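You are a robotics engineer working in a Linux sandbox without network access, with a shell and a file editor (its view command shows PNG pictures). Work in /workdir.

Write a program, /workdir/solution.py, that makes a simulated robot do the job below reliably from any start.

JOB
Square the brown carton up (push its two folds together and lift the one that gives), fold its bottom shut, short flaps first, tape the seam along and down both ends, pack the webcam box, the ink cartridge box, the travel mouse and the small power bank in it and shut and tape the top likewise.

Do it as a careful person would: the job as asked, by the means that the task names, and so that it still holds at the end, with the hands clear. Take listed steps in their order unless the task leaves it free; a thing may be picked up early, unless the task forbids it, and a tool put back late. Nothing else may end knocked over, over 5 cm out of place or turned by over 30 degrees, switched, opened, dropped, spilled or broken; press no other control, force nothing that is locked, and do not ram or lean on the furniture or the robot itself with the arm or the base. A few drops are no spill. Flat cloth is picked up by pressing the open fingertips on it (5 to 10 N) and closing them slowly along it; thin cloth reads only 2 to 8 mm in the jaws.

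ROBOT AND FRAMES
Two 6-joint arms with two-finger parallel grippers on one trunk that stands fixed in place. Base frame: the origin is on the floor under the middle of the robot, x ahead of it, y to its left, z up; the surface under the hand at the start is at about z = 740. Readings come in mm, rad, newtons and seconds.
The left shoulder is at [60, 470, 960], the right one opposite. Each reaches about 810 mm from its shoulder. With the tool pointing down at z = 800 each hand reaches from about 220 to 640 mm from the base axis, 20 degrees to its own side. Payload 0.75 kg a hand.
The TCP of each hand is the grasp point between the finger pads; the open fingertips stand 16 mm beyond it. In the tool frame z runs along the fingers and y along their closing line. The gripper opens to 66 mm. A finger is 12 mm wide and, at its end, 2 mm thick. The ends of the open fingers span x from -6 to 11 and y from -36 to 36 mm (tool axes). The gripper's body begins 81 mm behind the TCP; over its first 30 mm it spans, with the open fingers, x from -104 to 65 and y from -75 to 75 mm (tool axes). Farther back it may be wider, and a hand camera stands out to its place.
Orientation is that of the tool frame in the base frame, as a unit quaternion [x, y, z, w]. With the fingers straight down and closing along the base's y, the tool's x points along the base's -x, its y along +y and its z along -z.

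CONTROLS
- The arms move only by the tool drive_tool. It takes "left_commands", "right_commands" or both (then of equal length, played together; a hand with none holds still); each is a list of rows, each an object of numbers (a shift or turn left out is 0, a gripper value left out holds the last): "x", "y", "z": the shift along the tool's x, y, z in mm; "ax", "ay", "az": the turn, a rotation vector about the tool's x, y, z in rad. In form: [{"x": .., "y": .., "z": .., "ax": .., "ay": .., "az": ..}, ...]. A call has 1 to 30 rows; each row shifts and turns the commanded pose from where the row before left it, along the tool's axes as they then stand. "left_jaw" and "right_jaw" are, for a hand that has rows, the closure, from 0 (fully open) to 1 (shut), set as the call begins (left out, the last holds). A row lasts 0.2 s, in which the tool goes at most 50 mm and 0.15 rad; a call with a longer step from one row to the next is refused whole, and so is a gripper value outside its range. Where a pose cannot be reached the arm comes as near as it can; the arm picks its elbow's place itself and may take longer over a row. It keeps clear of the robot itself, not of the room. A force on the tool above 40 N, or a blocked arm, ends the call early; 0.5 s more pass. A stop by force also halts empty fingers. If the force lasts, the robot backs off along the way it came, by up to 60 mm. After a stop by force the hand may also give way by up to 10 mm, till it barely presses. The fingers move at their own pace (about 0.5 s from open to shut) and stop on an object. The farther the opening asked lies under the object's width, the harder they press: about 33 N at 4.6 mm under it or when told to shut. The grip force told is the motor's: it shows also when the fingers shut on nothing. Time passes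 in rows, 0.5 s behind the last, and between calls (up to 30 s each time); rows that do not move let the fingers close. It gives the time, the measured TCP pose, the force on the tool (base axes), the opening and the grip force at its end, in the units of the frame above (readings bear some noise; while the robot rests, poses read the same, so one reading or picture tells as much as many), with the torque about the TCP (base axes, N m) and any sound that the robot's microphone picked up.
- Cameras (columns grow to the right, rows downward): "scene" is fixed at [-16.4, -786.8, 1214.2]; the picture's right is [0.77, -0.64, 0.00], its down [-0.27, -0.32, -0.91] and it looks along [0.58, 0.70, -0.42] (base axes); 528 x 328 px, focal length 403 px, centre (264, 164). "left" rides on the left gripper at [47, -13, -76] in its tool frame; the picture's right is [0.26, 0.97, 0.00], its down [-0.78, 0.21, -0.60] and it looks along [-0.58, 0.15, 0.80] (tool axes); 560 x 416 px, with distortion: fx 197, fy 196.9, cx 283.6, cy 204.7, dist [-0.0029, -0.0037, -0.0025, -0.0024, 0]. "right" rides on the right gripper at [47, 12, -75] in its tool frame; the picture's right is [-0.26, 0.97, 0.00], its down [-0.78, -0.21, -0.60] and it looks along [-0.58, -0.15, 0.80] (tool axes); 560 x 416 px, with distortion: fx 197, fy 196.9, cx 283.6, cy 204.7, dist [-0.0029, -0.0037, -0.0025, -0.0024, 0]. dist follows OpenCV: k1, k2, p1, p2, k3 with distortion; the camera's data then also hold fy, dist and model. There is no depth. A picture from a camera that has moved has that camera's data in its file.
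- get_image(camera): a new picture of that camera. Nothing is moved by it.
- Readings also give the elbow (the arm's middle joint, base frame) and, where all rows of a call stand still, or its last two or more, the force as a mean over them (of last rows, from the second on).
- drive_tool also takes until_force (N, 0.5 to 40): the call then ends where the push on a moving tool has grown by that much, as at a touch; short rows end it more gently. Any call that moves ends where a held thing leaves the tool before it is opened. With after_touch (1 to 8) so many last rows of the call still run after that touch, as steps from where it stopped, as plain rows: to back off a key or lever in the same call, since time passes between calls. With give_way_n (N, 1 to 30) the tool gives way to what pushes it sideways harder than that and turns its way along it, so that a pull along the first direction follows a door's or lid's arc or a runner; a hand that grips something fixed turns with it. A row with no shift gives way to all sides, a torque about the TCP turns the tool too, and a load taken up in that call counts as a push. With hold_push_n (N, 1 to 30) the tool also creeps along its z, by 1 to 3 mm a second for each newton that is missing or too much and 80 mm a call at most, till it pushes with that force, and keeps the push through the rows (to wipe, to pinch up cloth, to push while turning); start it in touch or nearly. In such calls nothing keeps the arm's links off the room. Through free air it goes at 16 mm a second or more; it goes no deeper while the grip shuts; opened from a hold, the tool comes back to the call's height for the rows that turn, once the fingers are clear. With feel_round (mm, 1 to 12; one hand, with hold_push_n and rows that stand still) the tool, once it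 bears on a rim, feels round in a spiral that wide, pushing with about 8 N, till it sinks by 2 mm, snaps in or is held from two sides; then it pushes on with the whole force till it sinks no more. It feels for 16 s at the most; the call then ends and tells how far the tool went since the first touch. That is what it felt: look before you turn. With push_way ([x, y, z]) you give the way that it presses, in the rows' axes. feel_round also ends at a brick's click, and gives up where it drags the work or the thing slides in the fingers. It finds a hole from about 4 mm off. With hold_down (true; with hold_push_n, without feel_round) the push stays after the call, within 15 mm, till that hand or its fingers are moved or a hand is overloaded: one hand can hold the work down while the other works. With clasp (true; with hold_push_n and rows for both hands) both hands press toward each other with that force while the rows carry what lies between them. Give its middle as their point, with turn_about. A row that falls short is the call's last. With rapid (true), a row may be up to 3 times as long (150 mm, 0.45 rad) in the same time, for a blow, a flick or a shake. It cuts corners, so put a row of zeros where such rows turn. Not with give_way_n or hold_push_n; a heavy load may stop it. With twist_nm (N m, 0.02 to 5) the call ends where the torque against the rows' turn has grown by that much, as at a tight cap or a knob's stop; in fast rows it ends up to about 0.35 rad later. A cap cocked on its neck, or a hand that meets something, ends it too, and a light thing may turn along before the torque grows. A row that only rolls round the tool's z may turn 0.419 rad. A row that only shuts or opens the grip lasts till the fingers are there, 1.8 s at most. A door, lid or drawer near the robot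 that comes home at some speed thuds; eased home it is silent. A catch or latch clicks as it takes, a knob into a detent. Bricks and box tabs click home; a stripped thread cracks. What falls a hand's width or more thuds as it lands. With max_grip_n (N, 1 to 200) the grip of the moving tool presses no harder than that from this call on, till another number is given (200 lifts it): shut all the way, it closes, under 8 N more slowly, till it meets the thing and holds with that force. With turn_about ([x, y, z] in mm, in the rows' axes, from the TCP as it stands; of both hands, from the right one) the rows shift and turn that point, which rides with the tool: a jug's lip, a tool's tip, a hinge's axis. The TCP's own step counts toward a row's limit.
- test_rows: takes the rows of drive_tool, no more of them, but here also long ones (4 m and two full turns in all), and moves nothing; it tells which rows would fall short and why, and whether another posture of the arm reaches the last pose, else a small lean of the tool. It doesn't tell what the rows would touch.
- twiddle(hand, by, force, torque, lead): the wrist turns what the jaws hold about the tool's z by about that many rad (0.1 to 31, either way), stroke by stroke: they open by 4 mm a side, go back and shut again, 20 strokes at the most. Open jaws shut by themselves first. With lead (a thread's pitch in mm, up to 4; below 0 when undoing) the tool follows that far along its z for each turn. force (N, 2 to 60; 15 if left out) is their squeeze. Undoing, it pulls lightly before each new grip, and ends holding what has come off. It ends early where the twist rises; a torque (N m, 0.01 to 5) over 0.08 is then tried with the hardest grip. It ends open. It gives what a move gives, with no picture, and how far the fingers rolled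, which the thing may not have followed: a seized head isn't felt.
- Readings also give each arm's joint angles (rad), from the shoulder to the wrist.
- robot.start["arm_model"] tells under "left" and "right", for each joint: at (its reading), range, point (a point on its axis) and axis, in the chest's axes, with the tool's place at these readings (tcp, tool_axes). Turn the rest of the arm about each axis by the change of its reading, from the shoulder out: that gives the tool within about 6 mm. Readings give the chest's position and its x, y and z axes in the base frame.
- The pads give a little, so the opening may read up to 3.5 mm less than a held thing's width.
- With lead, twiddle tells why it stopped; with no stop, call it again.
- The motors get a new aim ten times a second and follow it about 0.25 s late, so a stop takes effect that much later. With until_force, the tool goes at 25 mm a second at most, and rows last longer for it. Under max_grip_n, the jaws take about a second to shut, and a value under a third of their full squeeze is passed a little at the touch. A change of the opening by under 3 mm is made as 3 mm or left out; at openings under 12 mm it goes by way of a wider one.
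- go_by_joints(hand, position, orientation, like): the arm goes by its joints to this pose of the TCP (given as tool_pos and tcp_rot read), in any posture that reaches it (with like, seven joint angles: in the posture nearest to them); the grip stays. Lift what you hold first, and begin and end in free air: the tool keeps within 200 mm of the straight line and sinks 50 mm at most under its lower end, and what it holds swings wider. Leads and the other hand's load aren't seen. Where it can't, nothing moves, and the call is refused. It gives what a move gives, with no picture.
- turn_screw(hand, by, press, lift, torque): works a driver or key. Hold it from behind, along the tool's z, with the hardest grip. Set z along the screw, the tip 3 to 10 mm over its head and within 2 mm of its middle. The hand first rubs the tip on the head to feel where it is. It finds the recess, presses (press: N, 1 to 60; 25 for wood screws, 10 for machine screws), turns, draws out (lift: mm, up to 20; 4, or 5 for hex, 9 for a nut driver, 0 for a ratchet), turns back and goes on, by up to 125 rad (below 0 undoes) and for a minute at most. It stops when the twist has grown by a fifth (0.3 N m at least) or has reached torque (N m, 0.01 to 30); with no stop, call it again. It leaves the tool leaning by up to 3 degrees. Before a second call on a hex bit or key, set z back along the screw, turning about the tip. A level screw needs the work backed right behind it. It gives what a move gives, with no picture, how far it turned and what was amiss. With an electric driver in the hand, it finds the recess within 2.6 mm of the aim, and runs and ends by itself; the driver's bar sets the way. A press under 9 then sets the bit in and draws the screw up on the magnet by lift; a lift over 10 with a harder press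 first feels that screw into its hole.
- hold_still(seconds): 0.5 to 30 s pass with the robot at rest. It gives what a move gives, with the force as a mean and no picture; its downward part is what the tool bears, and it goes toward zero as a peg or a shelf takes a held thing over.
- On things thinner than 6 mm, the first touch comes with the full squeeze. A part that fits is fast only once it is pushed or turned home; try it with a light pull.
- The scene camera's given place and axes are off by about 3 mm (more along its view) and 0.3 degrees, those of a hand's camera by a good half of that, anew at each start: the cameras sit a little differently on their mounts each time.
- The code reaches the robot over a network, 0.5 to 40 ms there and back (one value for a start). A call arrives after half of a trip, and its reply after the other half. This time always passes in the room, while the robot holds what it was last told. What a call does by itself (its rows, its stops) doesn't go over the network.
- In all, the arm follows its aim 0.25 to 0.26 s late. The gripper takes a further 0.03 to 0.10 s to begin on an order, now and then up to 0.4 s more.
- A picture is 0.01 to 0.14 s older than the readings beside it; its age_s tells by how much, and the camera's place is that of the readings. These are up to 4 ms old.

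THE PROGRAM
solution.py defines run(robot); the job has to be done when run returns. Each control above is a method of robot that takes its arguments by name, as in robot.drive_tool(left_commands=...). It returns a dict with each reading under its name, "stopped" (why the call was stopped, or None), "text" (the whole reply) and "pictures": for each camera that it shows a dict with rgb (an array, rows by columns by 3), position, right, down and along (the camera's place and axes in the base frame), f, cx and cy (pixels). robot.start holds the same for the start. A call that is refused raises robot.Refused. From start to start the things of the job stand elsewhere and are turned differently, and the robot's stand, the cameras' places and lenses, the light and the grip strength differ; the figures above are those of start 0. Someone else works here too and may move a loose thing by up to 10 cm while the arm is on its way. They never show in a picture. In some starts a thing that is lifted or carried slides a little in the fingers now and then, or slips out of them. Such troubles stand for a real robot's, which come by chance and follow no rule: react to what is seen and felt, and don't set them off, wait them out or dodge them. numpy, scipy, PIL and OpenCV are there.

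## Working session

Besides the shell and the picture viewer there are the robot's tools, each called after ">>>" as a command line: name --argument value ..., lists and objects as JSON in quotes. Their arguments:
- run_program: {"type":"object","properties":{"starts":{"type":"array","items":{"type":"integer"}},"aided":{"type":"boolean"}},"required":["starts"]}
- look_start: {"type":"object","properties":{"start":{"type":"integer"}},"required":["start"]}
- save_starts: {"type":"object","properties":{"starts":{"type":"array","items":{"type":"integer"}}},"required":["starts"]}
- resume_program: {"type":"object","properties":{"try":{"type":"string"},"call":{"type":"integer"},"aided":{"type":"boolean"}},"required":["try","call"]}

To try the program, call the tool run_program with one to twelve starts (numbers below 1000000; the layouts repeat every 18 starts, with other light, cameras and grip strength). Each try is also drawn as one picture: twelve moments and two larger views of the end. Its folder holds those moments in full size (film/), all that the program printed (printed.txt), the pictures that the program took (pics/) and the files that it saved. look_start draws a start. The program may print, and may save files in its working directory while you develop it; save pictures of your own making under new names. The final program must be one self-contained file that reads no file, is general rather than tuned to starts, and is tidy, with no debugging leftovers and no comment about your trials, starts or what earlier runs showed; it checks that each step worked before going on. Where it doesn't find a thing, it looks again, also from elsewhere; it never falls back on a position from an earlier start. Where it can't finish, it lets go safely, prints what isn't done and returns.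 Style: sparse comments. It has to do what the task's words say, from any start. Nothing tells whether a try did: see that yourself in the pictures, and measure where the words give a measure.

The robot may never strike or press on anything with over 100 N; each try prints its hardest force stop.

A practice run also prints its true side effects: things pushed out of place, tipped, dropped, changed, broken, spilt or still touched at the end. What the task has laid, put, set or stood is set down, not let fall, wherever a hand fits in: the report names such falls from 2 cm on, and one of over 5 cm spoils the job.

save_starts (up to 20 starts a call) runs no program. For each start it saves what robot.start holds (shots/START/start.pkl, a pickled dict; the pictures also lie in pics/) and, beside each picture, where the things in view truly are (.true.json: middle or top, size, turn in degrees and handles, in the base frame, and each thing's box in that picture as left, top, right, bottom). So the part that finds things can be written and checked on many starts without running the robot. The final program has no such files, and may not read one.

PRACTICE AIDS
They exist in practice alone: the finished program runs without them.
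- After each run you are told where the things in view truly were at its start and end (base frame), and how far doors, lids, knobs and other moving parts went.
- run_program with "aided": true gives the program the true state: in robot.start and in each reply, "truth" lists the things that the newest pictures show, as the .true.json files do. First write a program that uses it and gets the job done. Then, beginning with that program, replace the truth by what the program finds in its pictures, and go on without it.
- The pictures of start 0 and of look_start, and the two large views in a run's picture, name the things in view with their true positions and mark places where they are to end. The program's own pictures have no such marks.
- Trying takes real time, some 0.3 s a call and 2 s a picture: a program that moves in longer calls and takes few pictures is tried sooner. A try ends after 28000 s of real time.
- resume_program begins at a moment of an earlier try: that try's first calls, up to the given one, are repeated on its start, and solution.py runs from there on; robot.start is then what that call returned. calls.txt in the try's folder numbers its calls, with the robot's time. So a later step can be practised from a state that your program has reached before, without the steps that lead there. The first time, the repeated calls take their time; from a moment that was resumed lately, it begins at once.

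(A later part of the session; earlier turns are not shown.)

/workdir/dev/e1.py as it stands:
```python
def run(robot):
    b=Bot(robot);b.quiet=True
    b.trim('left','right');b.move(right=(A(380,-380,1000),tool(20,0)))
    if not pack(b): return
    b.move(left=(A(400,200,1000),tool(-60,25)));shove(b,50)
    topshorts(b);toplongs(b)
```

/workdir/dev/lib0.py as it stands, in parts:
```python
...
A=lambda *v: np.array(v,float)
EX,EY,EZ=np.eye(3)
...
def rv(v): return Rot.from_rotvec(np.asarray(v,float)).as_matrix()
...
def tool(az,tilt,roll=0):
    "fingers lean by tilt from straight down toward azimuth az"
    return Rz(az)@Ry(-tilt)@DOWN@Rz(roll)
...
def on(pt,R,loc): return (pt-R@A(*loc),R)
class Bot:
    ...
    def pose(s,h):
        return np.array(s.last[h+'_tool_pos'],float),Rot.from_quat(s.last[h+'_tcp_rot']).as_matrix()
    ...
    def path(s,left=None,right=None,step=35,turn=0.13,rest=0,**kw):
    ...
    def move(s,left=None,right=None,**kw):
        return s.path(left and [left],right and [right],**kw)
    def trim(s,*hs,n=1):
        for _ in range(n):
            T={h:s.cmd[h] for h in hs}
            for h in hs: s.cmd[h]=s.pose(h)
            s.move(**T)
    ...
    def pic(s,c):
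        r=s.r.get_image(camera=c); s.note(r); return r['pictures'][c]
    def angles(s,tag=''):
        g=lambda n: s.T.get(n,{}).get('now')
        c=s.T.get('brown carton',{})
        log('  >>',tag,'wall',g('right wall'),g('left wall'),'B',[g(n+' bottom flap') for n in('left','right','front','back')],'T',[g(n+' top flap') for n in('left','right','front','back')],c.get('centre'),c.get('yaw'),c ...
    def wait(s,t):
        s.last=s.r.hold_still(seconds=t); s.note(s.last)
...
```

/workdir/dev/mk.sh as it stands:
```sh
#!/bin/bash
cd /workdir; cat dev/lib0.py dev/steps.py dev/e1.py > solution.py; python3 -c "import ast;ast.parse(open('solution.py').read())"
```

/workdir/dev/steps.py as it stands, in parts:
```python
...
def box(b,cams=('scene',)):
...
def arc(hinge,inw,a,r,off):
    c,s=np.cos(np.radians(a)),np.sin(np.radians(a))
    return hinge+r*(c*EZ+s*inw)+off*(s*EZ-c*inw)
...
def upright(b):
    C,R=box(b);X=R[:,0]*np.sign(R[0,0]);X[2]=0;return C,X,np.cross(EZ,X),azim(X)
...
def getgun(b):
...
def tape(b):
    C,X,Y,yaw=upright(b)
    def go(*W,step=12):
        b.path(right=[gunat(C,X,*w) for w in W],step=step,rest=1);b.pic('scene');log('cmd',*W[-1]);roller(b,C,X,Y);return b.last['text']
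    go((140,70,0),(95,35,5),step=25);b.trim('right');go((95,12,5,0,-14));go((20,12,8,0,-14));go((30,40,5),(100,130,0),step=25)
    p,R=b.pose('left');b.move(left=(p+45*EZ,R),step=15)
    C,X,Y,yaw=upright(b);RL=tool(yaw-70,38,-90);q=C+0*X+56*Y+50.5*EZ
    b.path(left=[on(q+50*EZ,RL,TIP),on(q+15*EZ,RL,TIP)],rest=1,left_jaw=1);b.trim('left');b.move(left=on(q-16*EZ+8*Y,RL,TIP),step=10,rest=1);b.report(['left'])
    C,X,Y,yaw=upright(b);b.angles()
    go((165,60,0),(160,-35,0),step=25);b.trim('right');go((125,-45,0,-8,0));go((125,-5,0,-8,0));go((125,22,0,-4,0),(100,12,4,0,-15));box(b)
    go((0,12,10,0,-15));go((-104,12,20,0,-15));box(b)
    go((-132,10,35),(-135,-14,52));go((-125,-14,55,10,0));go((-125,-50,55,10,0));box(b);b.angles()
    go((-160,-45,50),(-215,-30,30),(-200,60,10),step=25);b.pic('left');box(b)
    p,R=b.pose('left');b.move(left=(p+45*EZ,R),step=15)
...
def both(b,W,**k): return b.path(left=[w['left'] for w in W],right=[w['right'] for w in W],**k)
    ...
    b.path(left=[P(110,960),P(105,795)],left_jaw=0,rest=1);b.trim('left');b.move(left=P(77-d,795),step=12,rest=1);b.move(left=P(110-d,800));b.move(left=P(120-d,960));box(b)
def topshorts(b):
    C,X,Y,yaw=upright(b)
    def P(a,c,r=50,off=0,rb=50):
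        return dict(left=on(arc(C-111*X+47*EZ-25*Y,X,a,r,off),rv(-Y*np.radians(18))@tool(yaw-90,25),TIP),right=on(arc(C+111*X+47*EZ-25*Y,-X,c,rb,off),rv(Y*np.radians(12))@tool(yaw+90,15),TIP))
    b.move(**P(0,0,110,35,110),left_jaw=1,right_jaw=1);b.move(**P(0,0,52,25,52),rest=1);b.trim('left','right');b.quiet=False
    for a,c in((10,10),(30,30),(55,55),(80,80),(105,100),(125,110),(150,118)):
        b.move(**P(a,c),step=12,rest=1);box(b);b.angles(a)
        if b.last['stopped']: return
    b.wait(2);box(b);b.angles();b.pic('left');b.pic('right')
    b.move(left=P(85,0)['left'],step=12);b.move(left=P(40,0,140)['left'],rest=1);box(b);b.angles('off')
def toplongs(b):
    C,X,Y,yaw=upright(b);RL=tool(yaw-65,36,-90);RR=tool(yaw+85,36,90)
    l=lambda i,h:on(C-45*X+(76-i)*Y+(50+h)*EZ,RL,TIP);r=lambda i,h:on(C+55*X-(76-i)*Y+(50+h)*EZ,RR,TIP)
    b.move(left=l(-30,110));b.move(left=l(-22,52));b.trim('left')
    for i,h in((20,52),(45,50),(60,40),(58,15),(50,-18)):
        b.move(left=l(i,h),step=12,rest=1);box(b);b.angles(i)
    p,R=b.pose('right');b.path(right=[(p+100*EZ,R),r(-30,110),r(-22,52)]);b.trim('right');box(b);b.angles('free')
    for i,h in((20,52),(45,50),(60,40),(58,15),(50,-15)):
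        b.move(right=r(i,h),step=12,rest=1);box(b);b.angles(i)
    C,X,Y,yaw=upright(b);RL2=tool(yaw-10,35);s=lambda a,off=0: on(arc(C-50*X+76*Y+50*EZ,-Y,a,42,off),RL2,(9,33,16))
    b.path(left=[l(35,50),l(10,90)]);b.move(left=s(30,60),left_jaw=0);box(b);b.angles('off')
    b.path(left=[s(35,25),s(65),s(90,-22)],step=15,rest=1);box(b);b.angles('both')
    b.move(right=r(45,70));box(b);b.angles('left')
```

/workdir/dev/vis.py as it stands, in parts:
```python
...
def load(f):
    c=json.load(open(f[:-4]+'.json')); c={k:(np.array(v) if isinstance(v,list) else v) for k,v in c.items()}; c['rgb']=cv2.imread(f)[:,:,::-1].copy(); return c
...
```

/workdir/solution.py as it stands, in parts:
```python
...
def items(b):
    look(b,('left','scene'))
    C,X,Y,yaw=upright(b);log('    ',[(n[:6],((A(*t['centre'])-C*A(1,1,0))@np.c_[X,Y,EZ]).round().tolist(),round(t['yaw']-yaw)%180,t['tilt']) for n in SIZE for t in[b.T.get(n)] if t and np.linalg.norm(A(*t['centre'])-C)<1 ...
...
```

```bash
cd /workdir
python3 - <<'E'
s=open('dev/steps.py').read()
i=s.index('def topshorts(');s=s[:i]+'''def topshorts(b):
    C,X,Y,yaw=upright(b)
    def P(a,c,r=50,off=0,rb=50):
        return dict(left=on(arc(C-111*X+47*EZ-22*Y,X,a,r,off),rv(-Y*np.radians(np.interp(a,(80,165),(18,0))))@tool(yaw-90,25),TIP),right=on(arc(C+111*X+47*EZ-22*Y,-X,c,rb,off),rv(Y*np.radians(12))@tool(yaw+90,15),TIP))
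    b.move(**P(0,0,110,35,110),left_jaw=1,right_jaw=1);b.move(**P(0,0,52,25,52),rest=1);b.trim('left','right');b.quiet=False
    for W in([(10,15),(30,40),(55,65)],[(80,85),(105,100)],[(125,110),(145,110)],[(168,110)]):
        both(b,[P(*w) for w in W],step=12,rest=1);box(b);b.angles(W[-1])
        if b.last['stopped']: return
    b.wait(4);box(b);b.angles();b.pic('left');b.pic('right')
    b.path(left=[P(130,0)['left'],P(85,0)['left'],P(40,0,140)['left']],step=20,rest=1);box(b);b.angles('off')
    return b.T['left top flap']['now']>80
def toplongs(b):
    C,X,Y,yaw=upright(b);RL=tool(yaw-65,36,-90);RR=tool(yaw+85,36,90)
    l=lambda i,h:on(C-30*X+(76-i)*Y+(50+h)*EZ,RL,TIP);r=lambda i,h:on(C+55*X-(76-i)*Y+(50+h)*EZ,RR,TIP)
    b.move(left=l(-30,110));b.move(left=l(-22,55));b.trim('left')
    for i,h in((20,55),(45,52),(62,40),(60,15),(50,-18)):
        b.move(left=l(i,h),step=12,rest=1);box(b);b.angles(i)
    if b.T['front top flap']['now']<70: return
    C,X,Y,yaw=upright(b)
    p,R=b.pose('right');b.path(right=[(p+105*EZ,R),r(-40,115),r(-25,55)]);b.trim('right');box(b);b.angles('free')
    for i,h in((20,55),(45,52),(62,40),(60,15),(50,-15)):
        b.move(right=r(i,h),step=12,rest=1);box(b);b.angles(i)
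    C,X,Y,yaw=upright(b);RL2=tool(yaw-10,35);s=lambda a,off=0: on(arc(C-50*X+76*Y+50*EZ,-Y,a,42,off),RL2,(9,33,16))
    b.path(left=[l(35,50),l(10,90)]);b.move(left=s(30,60),left_jaw=0);box(b);b.angles('off')
    b.path(left=[s(35,25),s(65),s(90,-22)],step=15,rest=1);box(b);b.angles('both')
    b.move(right=r(45,70));box(b);b.angles('left')
'''
open('dev/steps.py','w').write(s)
open('dev/e1.py','w').write('''def run(robot):
    b=Bot(robot);b.quiet=True
    b.trim('left','right')
    if topshorts(b): toplongs(b)
''')
E
bash dev/mk.sh
```

```text
(no output)
```

>>> resume_program --try "053_start17" --call 418 --aided true

```text
start 17: the program ran to its end; ended at 596 s after 55 calls; force stops 0; side effects: spares carton back top is still touched; spares carton front top is still touched; picture: runs/054_start17/film.png
truly, at the start (base frame, mm): brown carton middle [430.0, -156.0, 742.0], turned -78.0 degrees; webcam box middle [330.0, 61.0, 765.0], turned -174.0 degrees; brown carton inside top [386.0, -165.0, 818.0], turned -78.0 degrees; ink cartridge box middle [507.0, 255.0, 764.0], turned 125.0 degrees; travel mouse middle [452.0, 78.0, 756.0], turned -115.0 degrees; small power bank middle [588.0, 127.0, 751.0], turned 7.0 degrees; brown carton left wall middle [422.0, -122.0, 748.0], turned to 2.0 degrees (shut 90.0, open 0.0); brown carton left bottom flap middle [339.0, -139.0, 748.0], turned to 0.0 degrees (shut 90.0, open 0.0); brown carton back bottom flap middle [374.0, -321.0, 751.0], turned to 0.0 degrees (shut 90.0, open 0.0); brown carton front bottom flap middle [343.0, -175.0, 742.0], turned to 0.0 degrees (shut 90.0, open 0.0); brown carton back wall middle [461.0, -303.0, 751.0], turned to 178.0 degrees (shut 90.0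, open 0.0); brown carton left top flap middle [505.0, -104.0, 748.0], turned to 0.0 degrees (shut 90.0, open 0.0); brown carton right bottom flap middle [385.0, -355.0, 744.0], turned to -0.0 degrees (shut 90.0, open 0.0); brown carton right wall middle [468.0, -337.0, 744.0], turned to 2.0 degrees (shut 90.0, open 0.0); brown carton front top flap middle [517.0, -138.0, 742.0], turned to 0.0 degrees (shut 90.0, open 0.0); brown carton back top flap middle [548.0, -284.0, 751.0], turned to 0.0 degrees (shut 90.0, open 0.0)
truly, at the end (base frame, mm): brown carton middle [411.0, 45.0, 792.0], turned -26.0 degrees; webcam box middle [414.0, -75.0, 772.0], turned 64.0 degrees; brown carton inside top [378.0, -25.0, 748.0], turned -26.0 degrees; ink cartridge box middle [353.0, -36.0, 767.0], turned 64.0 degrees; travel mouse middle [417.0, -74.0, 814.0], turned 154.0 degrees; small power bank middle [353.0, -37.0, 803.0], turned -116.0 degrees; brown carton left top flap middle [310.0, 7.0, 839.0], turned to 90.5 degrees (shut 90.0, open 0.0); brown carton front top flap middle [394.0, 10.0, 843.0], turned to 90.3 degrees (shut 90.0, open 0.0); brown carton back top flap middle [360.0, -59.0, 843.0], turned to 90.3 degrees (shut 90.0, open 0.0); brown carton right top flap middle [444.0, -56.0, 839.0], turned to 90.0 degrees (shut 90.0, open 0.0); brown carton left wall middle [276.0, 24.0, 792.0], turned to 90.5 degrees (shut 90.0, open 0.0); brown carton back wall middle [343.0, -93.0, 792.0], turned to 89.5 degrees (shut 90.0, open 0.0); brown carton left bottom flap middle [311.0, 7.0, 745.0], turned to 89.7 degrees (shut 90.0, open 0.0); brown carton right wall middle [478.0, -73.0, 792.0], turned to 90.5 degrees (shut 90.0, open 0.0); brown carton front bottom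 flap middle [394.0, 10.0, 742.0], turned to 90.0 degrees (shut 90.0, open 0.0); brown carton back bottom flap middle [360.0, -59.0, 742.0], turned to 90.0 degrees (shut 90.0, open 0.0)
truly, parts that move: brown carton left wall turns from 90 (shut) to 0 (open) degrees: 2 at the start, 2 to 90.5 on the way, 90.5 at the end; brown carton left bottom flap turns from 90 (shut) to 0 (open) degrees: 0 at the start, 0 to 89.9 on the way, 89.7 at the end; brown carton back bottom flap turns from 90 (shut) to 0 (open) degrees: 0 at the start, 0 to 90.1 on the way, 90 at the end; brown carton front bottom flap turns from 90 (shut) to 0 (open) degrees: 0 at the start, 0 to 90.2 on the way, 90 at the end; brown carton back wall turns from 90 (shut) to 0 (open) degrees: 178 at the start, 89.5 to 178 on the way, 89.5 at the end; brown carton left top flap turns from 90 (shut) to 0 (open) degrees: 0 at the start, 0 to 150.2 on the way, 90.5 at the end; brown carton right bottom flap turns from 90 (shut) to 0 (open) degrees: -0 at the start, -0 to 89.9 on the way, 89.7 at the end; brown carton right wall turns from 90 (shut) to 0 (open) degrees: 2 at the start, 2 to 90.5 on the way, 90.5 at the end
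```

```bash
cd /workdir; grep -v '^  box' runs/054_start17/log.txt | sed 's/wall.*\] T/T/' | cut -c1-200
```

```text
l t 551.0 cmd [313.2   6.6 883.2] err [-9.5  2.8 -6.6] [ 0.8  1.  -0.5] F [-9.5, 12.5, 3.7] op 0.0 q [ 56  25  97  28  36 -89]
r t 551.0 cmd [433.4 -72.8 876.5] err [ 26.1 -20.1   4.1] [ 0.3 -1.5 -2.2] F [11.9, -0.2, 6.2] op 0.0 q [ 38  36  74  18  59 -25]
  >> (55, 65) T [63.8, 39.8, 1.2, -3.0] [427.0, 47.0, 792.0] -32.0 90
l t 552.6 cmd [320.6   2.1 841.9] err [-6.2 -1.   0.7] [-0.2 -0.2 -0.6] F [-6.2, 6.4, 4.2] op 0.0 q [ 55  32  91  30  39 -91]
r t 552.6 cmd [430.  -70.7 846.7] err [ 16.8 -10.   11.2] [ 0.7 -1.4 -1.4] F [4.2, -1.4, 9.3] op 0.0 q [ 40  37  76  19  56 -25]
  >> (105, 100) T [114.1, 96.8, 1.2, -3.0] [427.0, 47.0, 792.0] -32.0 90
l t 554.2 cmd [305.9  11.1 814.3] err [ 2.7 -0.5  1.6] [-0.4 -0.6 -0. ] F [-4.5, 5.1, 5.0] op 0.0 q [ 54  36  89  31  45 -89]
r t 554.2 cmd [432.  -71.9 838.3] err [13.9 -7.  18.5] [ 1.1 -1.6 -0.8] F [-0.1, -5.7, 18.6] op 0.0 q [ 40  37  76  19  55 -26]
  >> (145, 110) T [147.4, 97.2, 1.2, -3.0] [427.0, 48.0, 792.0] -32.0 90
l t 555.4 cmd [291.2  20.  806.4] err [12.9 -4.7  8.5] [-1.8 -1.5  0.9] F [5.0, -4.4, 6.2] op 0.0 q [ 53  36  89  32  47 -88]
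r t 555.4 cmd [432.  -71.9 838.3] err [11.5 -1.5 18.8] [ 1.8 -1.6 -0.8] F [-0.1, -4.0, 15.6] op 0.0 q [ 40  37  76  20  55 -26]
  >> (168, 110) T [150.0, 97.2, 1.2, -3.0] [423.0, 53.0, 792.0] -31.0 90
  >>  T [150.2, 97.2, 1.2, -3.0] [423.0, 53.0, 792.0] -31.0 90
l t 562.9 cmd [355.1 -18.9 961.7] err [ -2.8   4.3 -21.4] [ 1.6  1.2 -0.5] F [-0.4, 0.8, -5.2] op 0.0 q [ 53  29  76  21  53 -82]
  >> off T [89.3, 97.2, -0.2, -3.0] [423.0, 53.0, 792.0] -31.0 90
l t 566.9 cmd [416.1 103.1 965.4] err [ -1.8   0.1 -13.8] [ 0.7  0.8 -0.5] F [10.7, -7.0, -1.5] op 0.0 q [34 22 88 37 59 11]
l t 567.9 cmd [412.   96.3 910.4] err [ 2.   3.1 -1.1] [-0.  -0.   0.5] F [1.9, -0.4, 2.9] op 0.0 q [35 25 93 41 52  6]
l t 568.6 cmd [412.   96.3 910.4] err [ 0.3  1.3 -2.3] [-0.   0.   0.2] F [0.4, 0.0, 1.9] op 0.0 q [35 25 93 41 51  6]
l t 570.1 cmd [390.2  60.3 910.4] err [11.6 16.2 -6. ] [0.7 0.3 1.6] F [-6.6, 13.9, 0.9] op 0.0 q [38 25 92 40 49 11]
  >> 20 T [89.3, 97.3, 9.4, -3.0] [423.0, 53.0, 792.0] -31.0 90
l t 571.5 cmd [377.3  38.9 907.4] err [17.9 21.5 -4.6] [0.8 0.1 2.1] F [-5.4, 17.3, 2.5] op 0.0 q [41 26 91 39 47 14]
  >> 45 T [89.2, 97.4, 15.6, -3.0] [410.0, 49.0, 792.0] -26.0 90
l t 572.7 cmd [368.5  24.4 895.4] err [21.3 19.4 -1.9] [ 0.6 -0.4  2.4] F [-1.8, 15.1, 4.4] op 0.0 q [43 28 90 39 45 14]
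  >> 62 T [89.2, 97.4, 41.2, -3.0] [410.0, 49.0, 792.0] -26.0 90
l t 574.1 cmd [369.6  26.1 870.4] err [15.3  7.2  7.1] [-0.7 -0.7  1.8] F [3.6, 3.1, 8.2] op 0.0 q [44 30 91 43 42 11]
  >> 60 T [89.2, 97.4, 67.7, -3.0] [410.0, 49.0, 792.0] -26.0 90
l t 575.5 cmd [374.7  34.6 837.4] err [ 9.3 -4.5 23.4] [-2.2 -1.3  0.8] F [-0.9, 5.7, 21.9] op 0.0 q [44 32 92 47 40  5]
  >> 50 T [94.4, 97.3, 90.7, -3.0] [410.0, 49.0, 792.0] -26.0 90
r t 580.0 cmd [ 380.  -144.2  910.4] err [ 1.6 -0.8  3.8] [ 0.5 -0.1  0.4] F [0.9, 1.2, 4.4] op 0.0 q [ 42   7 118  22  20  59]
r t 580.7 cmd [ 380.  -144.2  910.4] err [ 0.1  0.4 -0.7] [-0.1  0.1  0.2] F [0.7, -1.3, 2.5] op 0.0 q [ 43   8 118  21  19  61]
  >> free T [90.5, 90.0, 90.3, -3.0] [410.0, 49.0, 792.0] -26.0 90
r t 582.3 cmd [ 399.3 -103.5  910.4] err [-4.7 -9.1 -9.8] [-1.3  0.9 -0. ] F [-10.9, -14.6, 2.7] op 0.0 q [ 45  14 111  14  22  70]
  >> 20 T [90.5, 90.0, 90.3, 19.3] [410.0, 49.0, 792.0] -26.0 90
r t 583.7 cmd [410.1 -81.  907.4] err [ -3.3 -10.8 -10.8] [-1.5  1.  -0.1] F [-9.8, -15.2, 0.7] op 0.0 q [ 46  18 105  11  23  73]
  >> 45 T [90.5, 90.0, 90.3, 45.4] [410.0, 49.0, 792.0] -25.0 90
r t 584.9 cmd [417.4 -65.6 895.4] err [-1.6 -9.  -7.3] [-1.2  0.8 -0.2] F [-7.7, -13.4, 4.6] op 0.0 q [ 47  22 101  10  23  74]
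  >> 62 T [90.5, 90.0, 90.3, 63.0] [410.0, 49.0, 792.0] -25.0 90
r t 586.3 cmd [416.5 -67.4 870.4] err [ 3.2 -1.   2.5] [ 0.2 -0.2 -0.3] F [0.0, -0.1, 7.4] op 0.0 q [ 47  24 101  13  19  72]
  >> 60 T [90.5, 90.0, 90.3, 77.7] [411.0, 49.0, 792.0] -25.0 90
r t 587.7 cmd [412.2 -76.4 840.4] err [ 6.3  7.  17.6] [ 2.  -1.9 -0.2] F [0.7, 0.0, 16.2] op 0.0 q [ 47  25 104  19  12  65]
  >> 50 T [90.5, 90.0, 90.3, 90.3] [411.0, 49.0, 792.0] -25.0 90
l t 589.1 cmd [382.4  61.6 945.4] err [ -6.2   2.4 -18.7] [ 1.2  1.3 -0.6] F [0.1, -0.7, -5.4] op 0.0 q [41 23 92 38 52 15]
l t 591.5 cmd [357.4  72.3 927.1] err [  0.9   1.5 -11.6] [0.9 0.8 0.2] F [6.8, -9.0, -1.8] op 65.6 q [ 58  15 106 -26  30  42]
  >> off T [90.5, 90.0, 53.0, 90.3] [411.0, 49.0, 792.0] -25.0 90
l t 594.3 cmd [325.9   6.4 838.8] err [ 8.9  0.8 23.5] [-1.5 -1.6  0.5] F [-10.2, 21.4, 26.5] op 64.3 q [ 66  27 100 -43  27  65]
  >> both T [90.6, 90.1, 89.9, 90.4] [410.0, 49.0, 792.0] -25.0 90
r t 595.5 cmd [410.2 -81.  925.4] err [ -4.7  -3.1 -21.8] [-1.6  1.3  0.3] F [0.8, -1.7, -6.2] op 0.0 q [ 47  18 103  10  25  74]
  >> left T [90.5, 90.0, 90.3, 90.3] [411.0, 45.0, 792.0] -26.0 90
```

```bash
cd /workdir
tail -1 runs/054_start17/calls.txt
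python3 - <<'E'
s=open('dev/steps.py').read()
s=s.replace("go((165,60,0),(160,-35,0),step=25)","go((150,60,0),(158,-30,0),step=25)")
s=s.replace("go((-132,10,35),(-135,-14,52));go((-125,-14,55,10,0));go((-125,-50,55,10,0));box(b);b.angles()","go((-132,10,38),(-135,-14,60));go((-125,-14,64,10,0));go((-125,-32,64,10,0));go((-125,-50,64,10,0));box(b);b.angles()")
s=s.replace("go((-160,-45,50),(-215,-30,30),(-200,60,10),step=25)","go((-160,-30,55),(-215,0,40),(-190,70,15),step=25)")
open('dev/steps.py','w').write(s)
open('dev/e1.py','w').write('''def run(robot):
    b=Bot(robot);b.quiet=True
    b.trim('right');b.move(right=(A(380,-300,1000),tool(30,10)))
    getgun(b);tape(b);b.move(right=(A(400,-450,1050),tool(0,0)));b.pic('scene')
    b.move(left=(A(330,100,1000),tool(-40,25)));b.pic('left');b.pic('scene')
''')
E
bash dev/mk.sh
```

```text
473 595.5 s get_image
```

>>> resume_program --try "054_start17" --call 473 --aided true

```text
start 17: the program ran to its end; ended at 672 s after 59 calls; force stops 0; side effects: spares gun is still touched; picture: runs/055_start17/film.png
truly, at the start (base frame, mm): brown carton middle [430.0, -156.0, 742.0], turned -78.0 degrees; webcam box middle [330.0, 61.0, 765.0], turned -174.0 degrees; brown carton inside top [386.0, -165.0, 818.0], turned -78.0 degrees; ink cartridge box middle [507.0, 255.0, 764.0], turned 125.0 degrees; travel mouse middle [452.0, 78.0, 756.0], turned -115.0 degrees; small power bank middle [588.0, 127.0, 751.0], turned 7.0 degrees; brown carton left wall middle [422.0, -122.0, 748.0], turned to 2.0 degrees (shut 90.0, open 0.0); brown carton left bottom flap middle [339.0, -139.0, 748.0], turned to 0.0 degrees (shut 90.0, open 0.0); brown carton back bottom flap middle [374.0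, -321.0, 751.0], turned to 0.0 degrees (shut 90.0, open 0.0); brown carton front bottom flap middle [343.0, -175.0, 742.0], turned to 0.0 degrees (shut 90.0, open 0.0); brown carton back wall middle [461.0, -303.0, 751.0], turned to 178.0 degrees (shut 90.0, open 0.0); brown carton left top flap middle [505.0, -104.0, 748.0], turned to 0.0 degrees (shut 90.0, open 0.0); brown carton right bottom flap middle [385.0, -355.0, 744.0], turned to -0.0 degrees (shut 90.0, open 0.0); brown carton right wall middle [468.0, -337.0, 744.0], turned to 2.0 degrees (shut 90.0, open 0.0); brown carton front top flap middle [517.0, -138.0, 742.0], turned to 0.0 degrees (shut 90.0, open 0.0); brown carton back top flap middle [548.0, -284.0, 751.0], turned to 0.0 degrees (shut 90.0, open 0.0)
truly, at the end (base frame, mm): brown carton middle [436.0, 31.0, 792.0], turned -48.0 degrees; webcam box middle [393.0, -81.0, 772.0], turned 42.0 degrees; travel mouse middle [397.0, -82.0, 814.0], turned 131.0 degrees; small power bank middle [351.0, -23.0, 803.0], turned -139.0 degrees; blue tape gun middle [363.0, -472.0, 1007.0], turned -179.0 degrees; brown carton left top flap middle [329.0, 34.0, 840.0], turned to 89.3 degrees (shut 90.0, open 0.0); brown carton front top flap middle [414.0, 10.0, 867.0], turned to 52.1 degrees (shut 90.0, open 0.0); brown carton back top flap middle [340.0, -54.0, 871.0], turned to 41.8 degrees (shut 90.0, open 0.0); brown carton left wall middle [303.0, 62.0, 792.0], turned to 90.6 degrees (shut 90.0, open 0.0); brown carton right top flap middle [429.0, -74.0, 841.0], turned to 87.6 degrees (shut 90.0, open 0.0); brown carton back wall middle [321.0, -71.0, 792.0], turned to 89.4 degrees (shut 90.0, open 0.0); brown carton right wall middle [454.0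, -103.0, 792.0], turned to 90.6 degrees (shut 90.0, open 0.0); black power plug middle [517.0, -759.0, 746.0], turned -90.0 degrees
truly, parts that move: brown carton left wall turns from 90 (shut) to 0 (open) degrees: 2 at the start, 2 to 90.7 on the way, 90.6 at the end; brown carton left bottom flap turns from 90 (shut) to 0 (open) degrees: 0 at the start, 0 to 0 on the way, 0 at the end; brown carton back bottom flap turns from 90 (shut) to 0 (open) degrees: 0 at the start, 0 to 90.1 on the way, 90 at the end; brown carton front bottom flap turns from 90 (shut) to 0 (open) degrees: 0 at the start, 0 to 90.1 on the way, 90.1 at the end; brown carton back wall turns from 90 (shut) to 0 (open) degrees: 178 at the start, 89.3 to 178 on the way, 89.4 at the end; brown carton left top flap turns from 90 (shut) to 0 (open) degrees: 0 at the start, 0 to 150.2 on the way, 89.3 at the end; brown carton right bottom flap turns from 90 (shut) to 0 (open) degrees: -0 at the start, -0 to 89.8 on the way, 89.7 at the end; brown carton right wall turns from 90 (shut) to 0 (open) degrees: 2 at the start, 2 to 90.7 on the way, 90.6 at the end
```

```bash
cd /workdir; grep -v '^  box' runs/055_start17/log.txt | sed 's/wall.*\] T/T/' | cut -c1-200
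```

```text
r t 608.7 cmd [ 487.5 -624.8  763. ] err [ 6.7 10.7  6.6] [ 2.  -1.6 -0.2] F [2.1, 0.1, 3.5] op 22.7 q [-19  37  94   3  49 135]
   grip 21.2
cmd 95 35 5
     roller [ 92.2 -59.   57.8] lean 6.3 side -25.0 op 21.9 F [15.3, 10.9, -0.9] []
cmd 95 12 5 0 -14
     roller [ 88.6 -62.6  17.7] lean 6.2 side -23.3 op 21.9 F [11.8, 10.7, 0.5] []
cmd 20 12 8 0 -14
     roller [ 16.6 -64.3  18.3] lean 10.0 side -23.2 op 21.9 F [10.3, 9.9, -2.1] []
cmd 100 130 0
     roller [ 99.4 -61.  166.3] lean 1.4 side -22.7 op 21.9 F [-16.7, -11.3, -15.9] []
l t 636.4 cmd [407.6  43.2 839.4] err [ -6.9 -15.2  21.5] [-2.3 -0.6 -1.2] F [-6.8, 3.8, 29.6] op 0.0 q [41 34 88 50 43  1]
  >>  T [90.1, 90.0, 90.3, 53.2] [429.0, 42.0, 792.0] -28.0 90
cmd 158 -30 0
     roller [153.3 -54.2  13.3] lean 1.5 side -22.7 op 21.9 F [1.1, 2.1, 0.5] []
cmd 125 -45 0 -8 0
     roller [126.3 -48.6 -40.4] lean 14.7 side -20.8 op 24.6 F [18.9, 6.7, -6.2] []
cmd 125 -5 0 -8 0
     roller [127.  -57.2  -7.3] lean 15.1 side -22.6 op 24.6 F [6.6, -2.6, -10.7] []
cmd 100 12 4 0 -15
     roller [125.  -48.  -19.8] lean 9.4 side -15.7 op 22.4 F [16.7, 8.7, -3.6] []
cmd 0 12 10 0 -15
     roller [119.2 -47.9   6. ] lean 37.6 side -14.1 op 30.8 F [19.4, 4.9, -2.8] []
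cmd -104 12 20 0 -15
     roller [-69.9 -12.2  -4.5] lean 31.9 side -4.2 op 23.8 F [0.5, -10.0, -3.2] []
cmd -135 -14 60
     roller [-121.1   19.2   10. ] lean 67.5 side 1.6 op 22.4 F [0.8, -7.1, 3.6] []
cmd -125 -14 64 10 0
     roller [-112.4   24.8   11.6] lean 69.1 side 6.8 op 22.1 F [-12.4, 17.7, -1.4] []
cmd -125 -32 64 10 0
     roller [-111.1   23.2   11.6] lean 69.2 side 5.6 op 22.1 F [-10.2, 5.1, 7.4] []
cmd -125 -50 64 10 0
     roller [-106.5   24.8   12.9] lean 74.1 side 5.4 op 23.5 F [-10.6, 7.3, 9.6] []
  >>  T [90.9, 90.1, 90.4, 39.9] [436.0, 25.0, 792.0] -48.0 90
cmd -190 70 15
     roller [-192.2    9.9   50.2] lean 15.0 side -1.1 op 22.1 F [1.4, 16.7, -1.3] []
```

View /workdir/runs/055_start17/film.png

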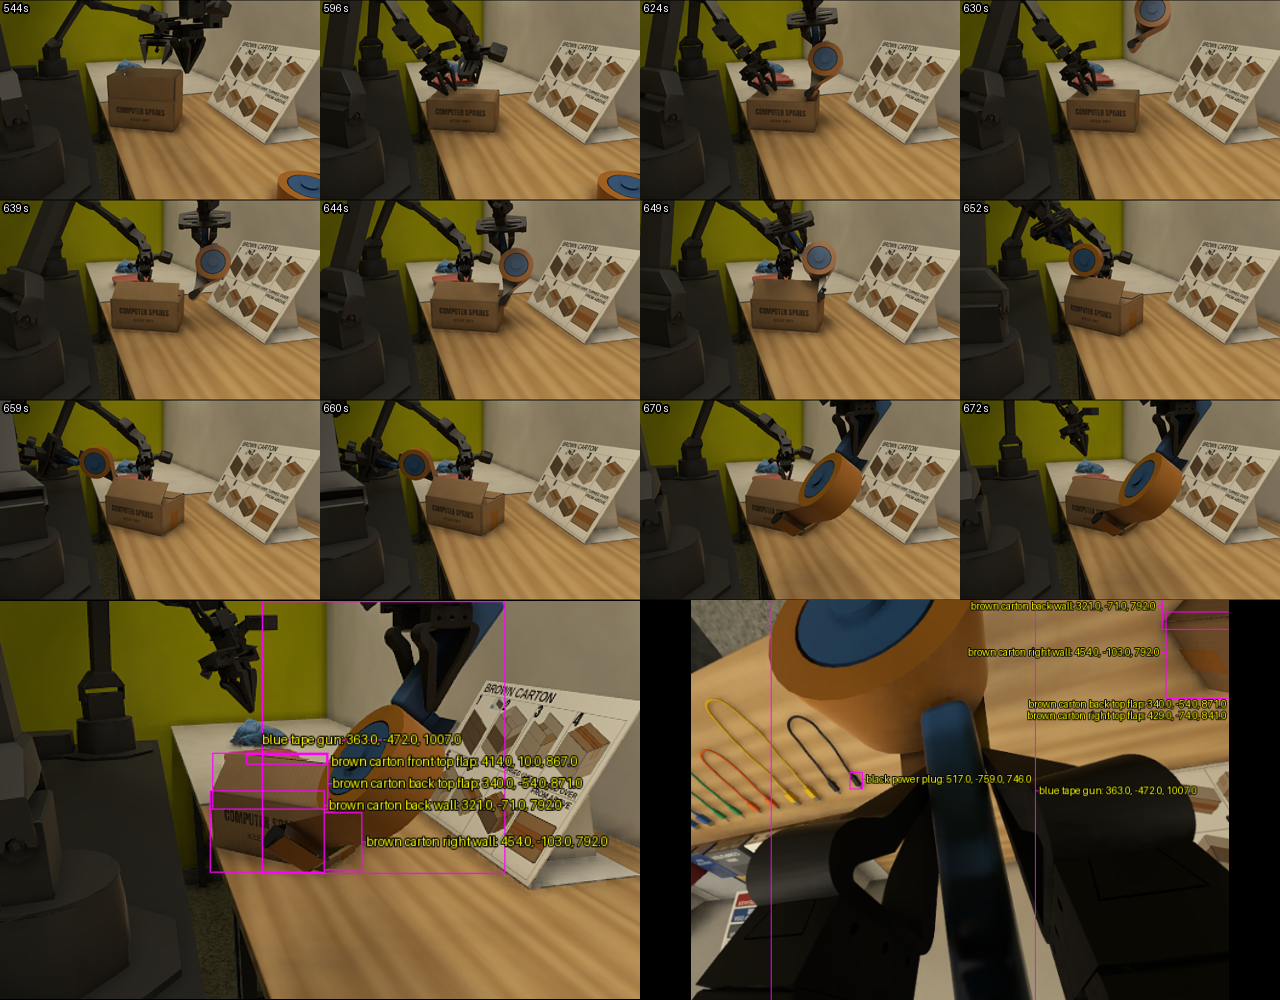

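```bash
cd /workdir
cat dev/vis.py; ls runs/041_start17 runs/041_start17/pics | head -30; sed -n '/^def run/,$p' runs/041_start17/solution.py; python3 - <<'E'
import pickle
s,L,T=pickle.load(open('runs/041_start17/cal.pkl','rb'))
print(len(L),type(L[0][0]),L[0][1].keys() if hasattr(L[0][1],'keys') else L[0][1]); print({k:(v if k!='rgb' else v.shape) for k,v in L[0][2].items()})
print(type(T)); print(list(T.items())[:4] if hasattr(T,'items') else T[:3])
E
```

```text
import numpy as np,cv2,json
def load(f):
    c=json.load(open(f[:-4]+'.json')); c={k:(np.array(v) if isinstance(v,list) else v) for k,v in c.items()}; c['rgb']=cv2.imread(f)[:,:,::-1].copy(); return c
def proj(c,P):
    d=np.asarray(P,float)-c['position']; z=d@c['along']; x=d@c['right']/z; y=d@c['down']/z
    if 'dist' in c:
        k1,k2,p1,p2,k3=c['dist']; r=x*x+y*y; k=1+k1*r+k2*r*r+k3*r**3
        x,y=x*k+2*p1*x*y+p2*(r+2*x*x),y*k+p1*(r+2*y*y)+2*p2*x*y
    return np.stack([c['cx']+c['f']*x,c['cy']+c.get('fy',c['f'])*y],-1)
def rect(c,o,u,v,ur,vr,s=2,grid=20,gamma=1):
    U,V=np.meshgrid(np.arange(ur[0],ur[1],1/s),np.arange(vr[0],vr[1],1/s))
    px=proj(c,o+U[...,None]*u+V[...,None]*v).astype(np.float32)
    im=cv2.remap(c['rgb'][:,:,::-1],px[...,0],px[...,1],cv2.INTER_CUBIC)
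    im=(255*(im/255.)**gamma).astype(np.uint8)
    if grid:
        ov=im.copy()
        for a in range(-(-ur[0]//grid)*grid,ur[1],grid):
            x=int((a-ur[0])*s); cv2.line(ov,(x,0),(x,im.shape[0]),(0,255,255) if a else (0,0,255),1); cv2.putText(im,str(a),(x+1,10),0,0.35,(0,0,255),1);cv2.putText(ov,str(a),(x+1,10),0,0.35,(0,0,255),1)
        for a in range(-(-vr[0]//grid)*grid,vr[1],grid):
            y=int((a-vr[0])*s); cv2.line(ov,(0,y),(im.shape[1],y),(0,255,255) if a else (0,0,255),1); cv2.putText(im,str(a),(1,y-1),0,0.35,(0,0,255),1);cv2.putText(ov,str(a),(1,y-1),0,0.35,(0,0,255),1)
        im=cv2.addWeighted(im,0.7,ov,0.3,0)
    return im
runs/041_start17:
cal.pkl
calls.txt
film
film.png
log.txt
pics
printed.txt
rec.txt
solution.py

runs/041_start17/pics:
000_left.json
000_left.png
000_right.json
000_right.png
000_scene.json
000_scene.png
002_left.json
002_left.png
003_right.json
003_right.png
008_left.json
008_left.png
009_right.json
009_right.png
015_left.json
015_left.png
016_right.json
016_right.png
def run(robot):
    b=Bot(robot);b.quiet=True;g=np.random.default_rng(int(abs(robot.start['left_tool_pos'][0])*10));D=[]
    def rnd(h):
        s=1 if h=='left' else -1
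        while 1:
            p=A(g.uniform(300,520),g.uniform(60,330) if s>0 else g.uniform(-480,-160),g.uniform(900,1060))
            az=azim(p-SH[h]);R=tool(az+g.uniform(-60,60),g.uniform(0,50),g.choice([0,0,-90,90])+g.uniform(-25,25));q=ik(h,p,R)
            if q is not None and q[1]<55 and 45<q[2]<135 and 25<q[4]<110 and abs(q[5])<140 and abs(q[3])<100: return p,R
    for i in range(16):
        L,R=rnd('left'),rnd('right')
        b.move(left=L,right=R,rest=2,left_jaw=i%2,right_jaw=i%2)
        D.append((dict(b.cmd),{k:v for k,v in b.last.items() if k!='pictures'},b.pic('left'),b.pic('right')))
        for j in range(2):
            d=lambda T:(T[0]+g.normal(0,15,3),rv(g.normal(0,.05,3))@T[1])
            b.move(left=d(L),right=d(R),rest=2);D.append((dict(b.cmd),{k:v for k,v in b.last.items() if k!='pictures'},None,None))
    pickle.dump((robot.start,D,b.T),open('cal.pkl','wb'))
48 <class 'dict'> dict_keys(['stopped', 'text', 'clock', 'left_tool_pos', 'left_tcp_rot', 'left_force', 'left_mean force', 'left_moment', 'left_opening', 'left_finger_force', 'left_joint angles', 'left_elbow', 'right_tool_pos', 'right_tcp_rot', 'right_force', 'right_mean force', 'right_moment', 'right_opening', 'right_finger_force', 'right_joint angles', 'right_elbow', "left joints allow a turn about the tool's z of", "right joints allow a turn about the tool's z of", 'chest position', 'chest axes', 'truth'])
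{'position': array([ 511.9,  198.8, 1003.3]), 'right': array([9.965e-01, 5.000e-04, 8.410e-02]), 'down': array([-0.0808, -0.2703,  0.9594]), 'along': array([ 0.0232, -0.9627, -0.2693]), 'f': 197.0, 'cx': 283.6, 'cy': 204.7, 'fy': 196.9, 'dist': array([-0.0029, -0.0037, -0.0025, -0.0024,  0.    ]), 'model': 'radial', 'age_s': 0.046, 'rgb': (416, 560, 3)}
<class 'dict'>
[('brown carton', {'name': 'brown carton', 'centre': [430.0, -156.0, 742.0], 'size': [220.0, 101.0, 4.0], 'yaw': -78.0, 'tilt': 0, 'foot_top_z': [740.0, 743.0]}), ('webcam box', {'name': 'webcam box', 'centre': [330.0, 61.0, 765.0], 'size': [85.0, 52.0, 50.0], 'yaw': -174.0, 'tilt': 0, 'foot_top_z': [740.0, 790.0]}), ('inside', {'name': 'brown carton inside', 'top': [386.0, -165.0, 818.0], 'size': [208.0, 138.0], 'yaw': -78.0}), ('ink cartridge box', {'name': 'ink cartridge box', 'centre': [507.0, 255.0, 764.0], 'size': [90.0, 36.0, 48.0], 'yaw': 125.0, 'tilt': 0, 'foot_top_z': [740.0, 788.0]})]
```

```bash
cd /workdir; python3 dev/mont.py 4 0.7 $(ls runs/041_start17/pics/*_left.png | head -8) $(ls runs/041_start17/pics/*_right.png | head -4); python3 -c "
import json
for t in json.load(open('shots/17/pics/000_left.true.json'))['things'][:6]: print(t)"; ls shots/17 shots/17/pics; cat dev/mont.py
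```

```text
{'name': 'brown carton', 'centre': [430.0, -156.0, 742.0], 'size': [220.0, 101.0, 4.0], 'yaw': -78.0, 'tilt': 0, 'foot_top_z': [740.0, 743.0], 'box': [152, 80, 177, 151]}
{'name': 'webcam box', 'centre': [330.0, 61.0, 765.0], 'size': [85.0, 52.0, 50.0], 'yaw': -174.0, 'tilt': 0, 'foot_top_z': [740.0, 790.0], 'box': [221, 36, 275, 132]}
{'name': 'brown carton inside', 'top': [386.0, -165.0, 818.0], 'size': [208.0, 138.0], 'yaw': -78.0}
{'name': 'ink cartridge box', 'centre': [507.0, 255.0, 764.0], 'size': [90.0, 36.0, 48.0], 'yaw': 125.0, 'tilt': 0, 'foot_top_z': [740.0, 788.0], 'box': [311, 201, 348, 240]}
{'name': 'travel mouse', 'centre': [452.0, 78.0, 756.0], 'size': [55.0, 94.0, 33.0], 'yaw': -115.0, 'tilt': 0, 'foot_top_z': [740.0, 773.0], 'box': [229, 144, 274, 195]}
{'name': 'small power bank', 'centre': [588.0, 127.0, 751.0], 'size': [98.0, 44.0, 23.0], 'yaw': 7.0, 'tilt': 0, 'foot_top_z': [740.0, 763.0], 'box': [253, 212, 277, 251]}
shots/17:
pics
start.pkl

shots/17/pics:
000_left.json
000_left.png
000_left.true.json
000_right.json
000_right.png
000_right.true.json
000_scene.json
000_scene.png
000_scene.true.json
import sys,cv2,numpy as np,glob,os
def mont(files,out,cols=3,scale=1.0):
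    ims=[]
    for f in files:
        im=cv2.imread(f)
        if scale!=1: im=cv2.resize(im,None,fx=scale,fy=scale,interpolation=cv2.INTER_AREA if scale<1 else cv2.INTER_CUBIC)
        cv2.putText(im,os.path.basename(f)[:-4],(4,14),0,0.5,(0,255,255),1); ims.append(im)
    h=max(i.shape[0] for i in ims); w=max(i.shape[1] for i in ims)
    rows=(len(ims)+cols-1)//cols; M=np.zeros((h*rows,w*min(cols,len(ims)),3),np.uint8)
    for k,i in enumerate(ims): M[k//cols*h:k//cols*h+i.shape[0],k%cols*w:k%cols*w+i.shape[1]]=i
    cv2.imwrite(out,M)
if __name__=='__main__':
    mont(sys.argv[3:],'/workdir/v/a.png',int(sys.argv[1]),float(sys.argv[2]))
```

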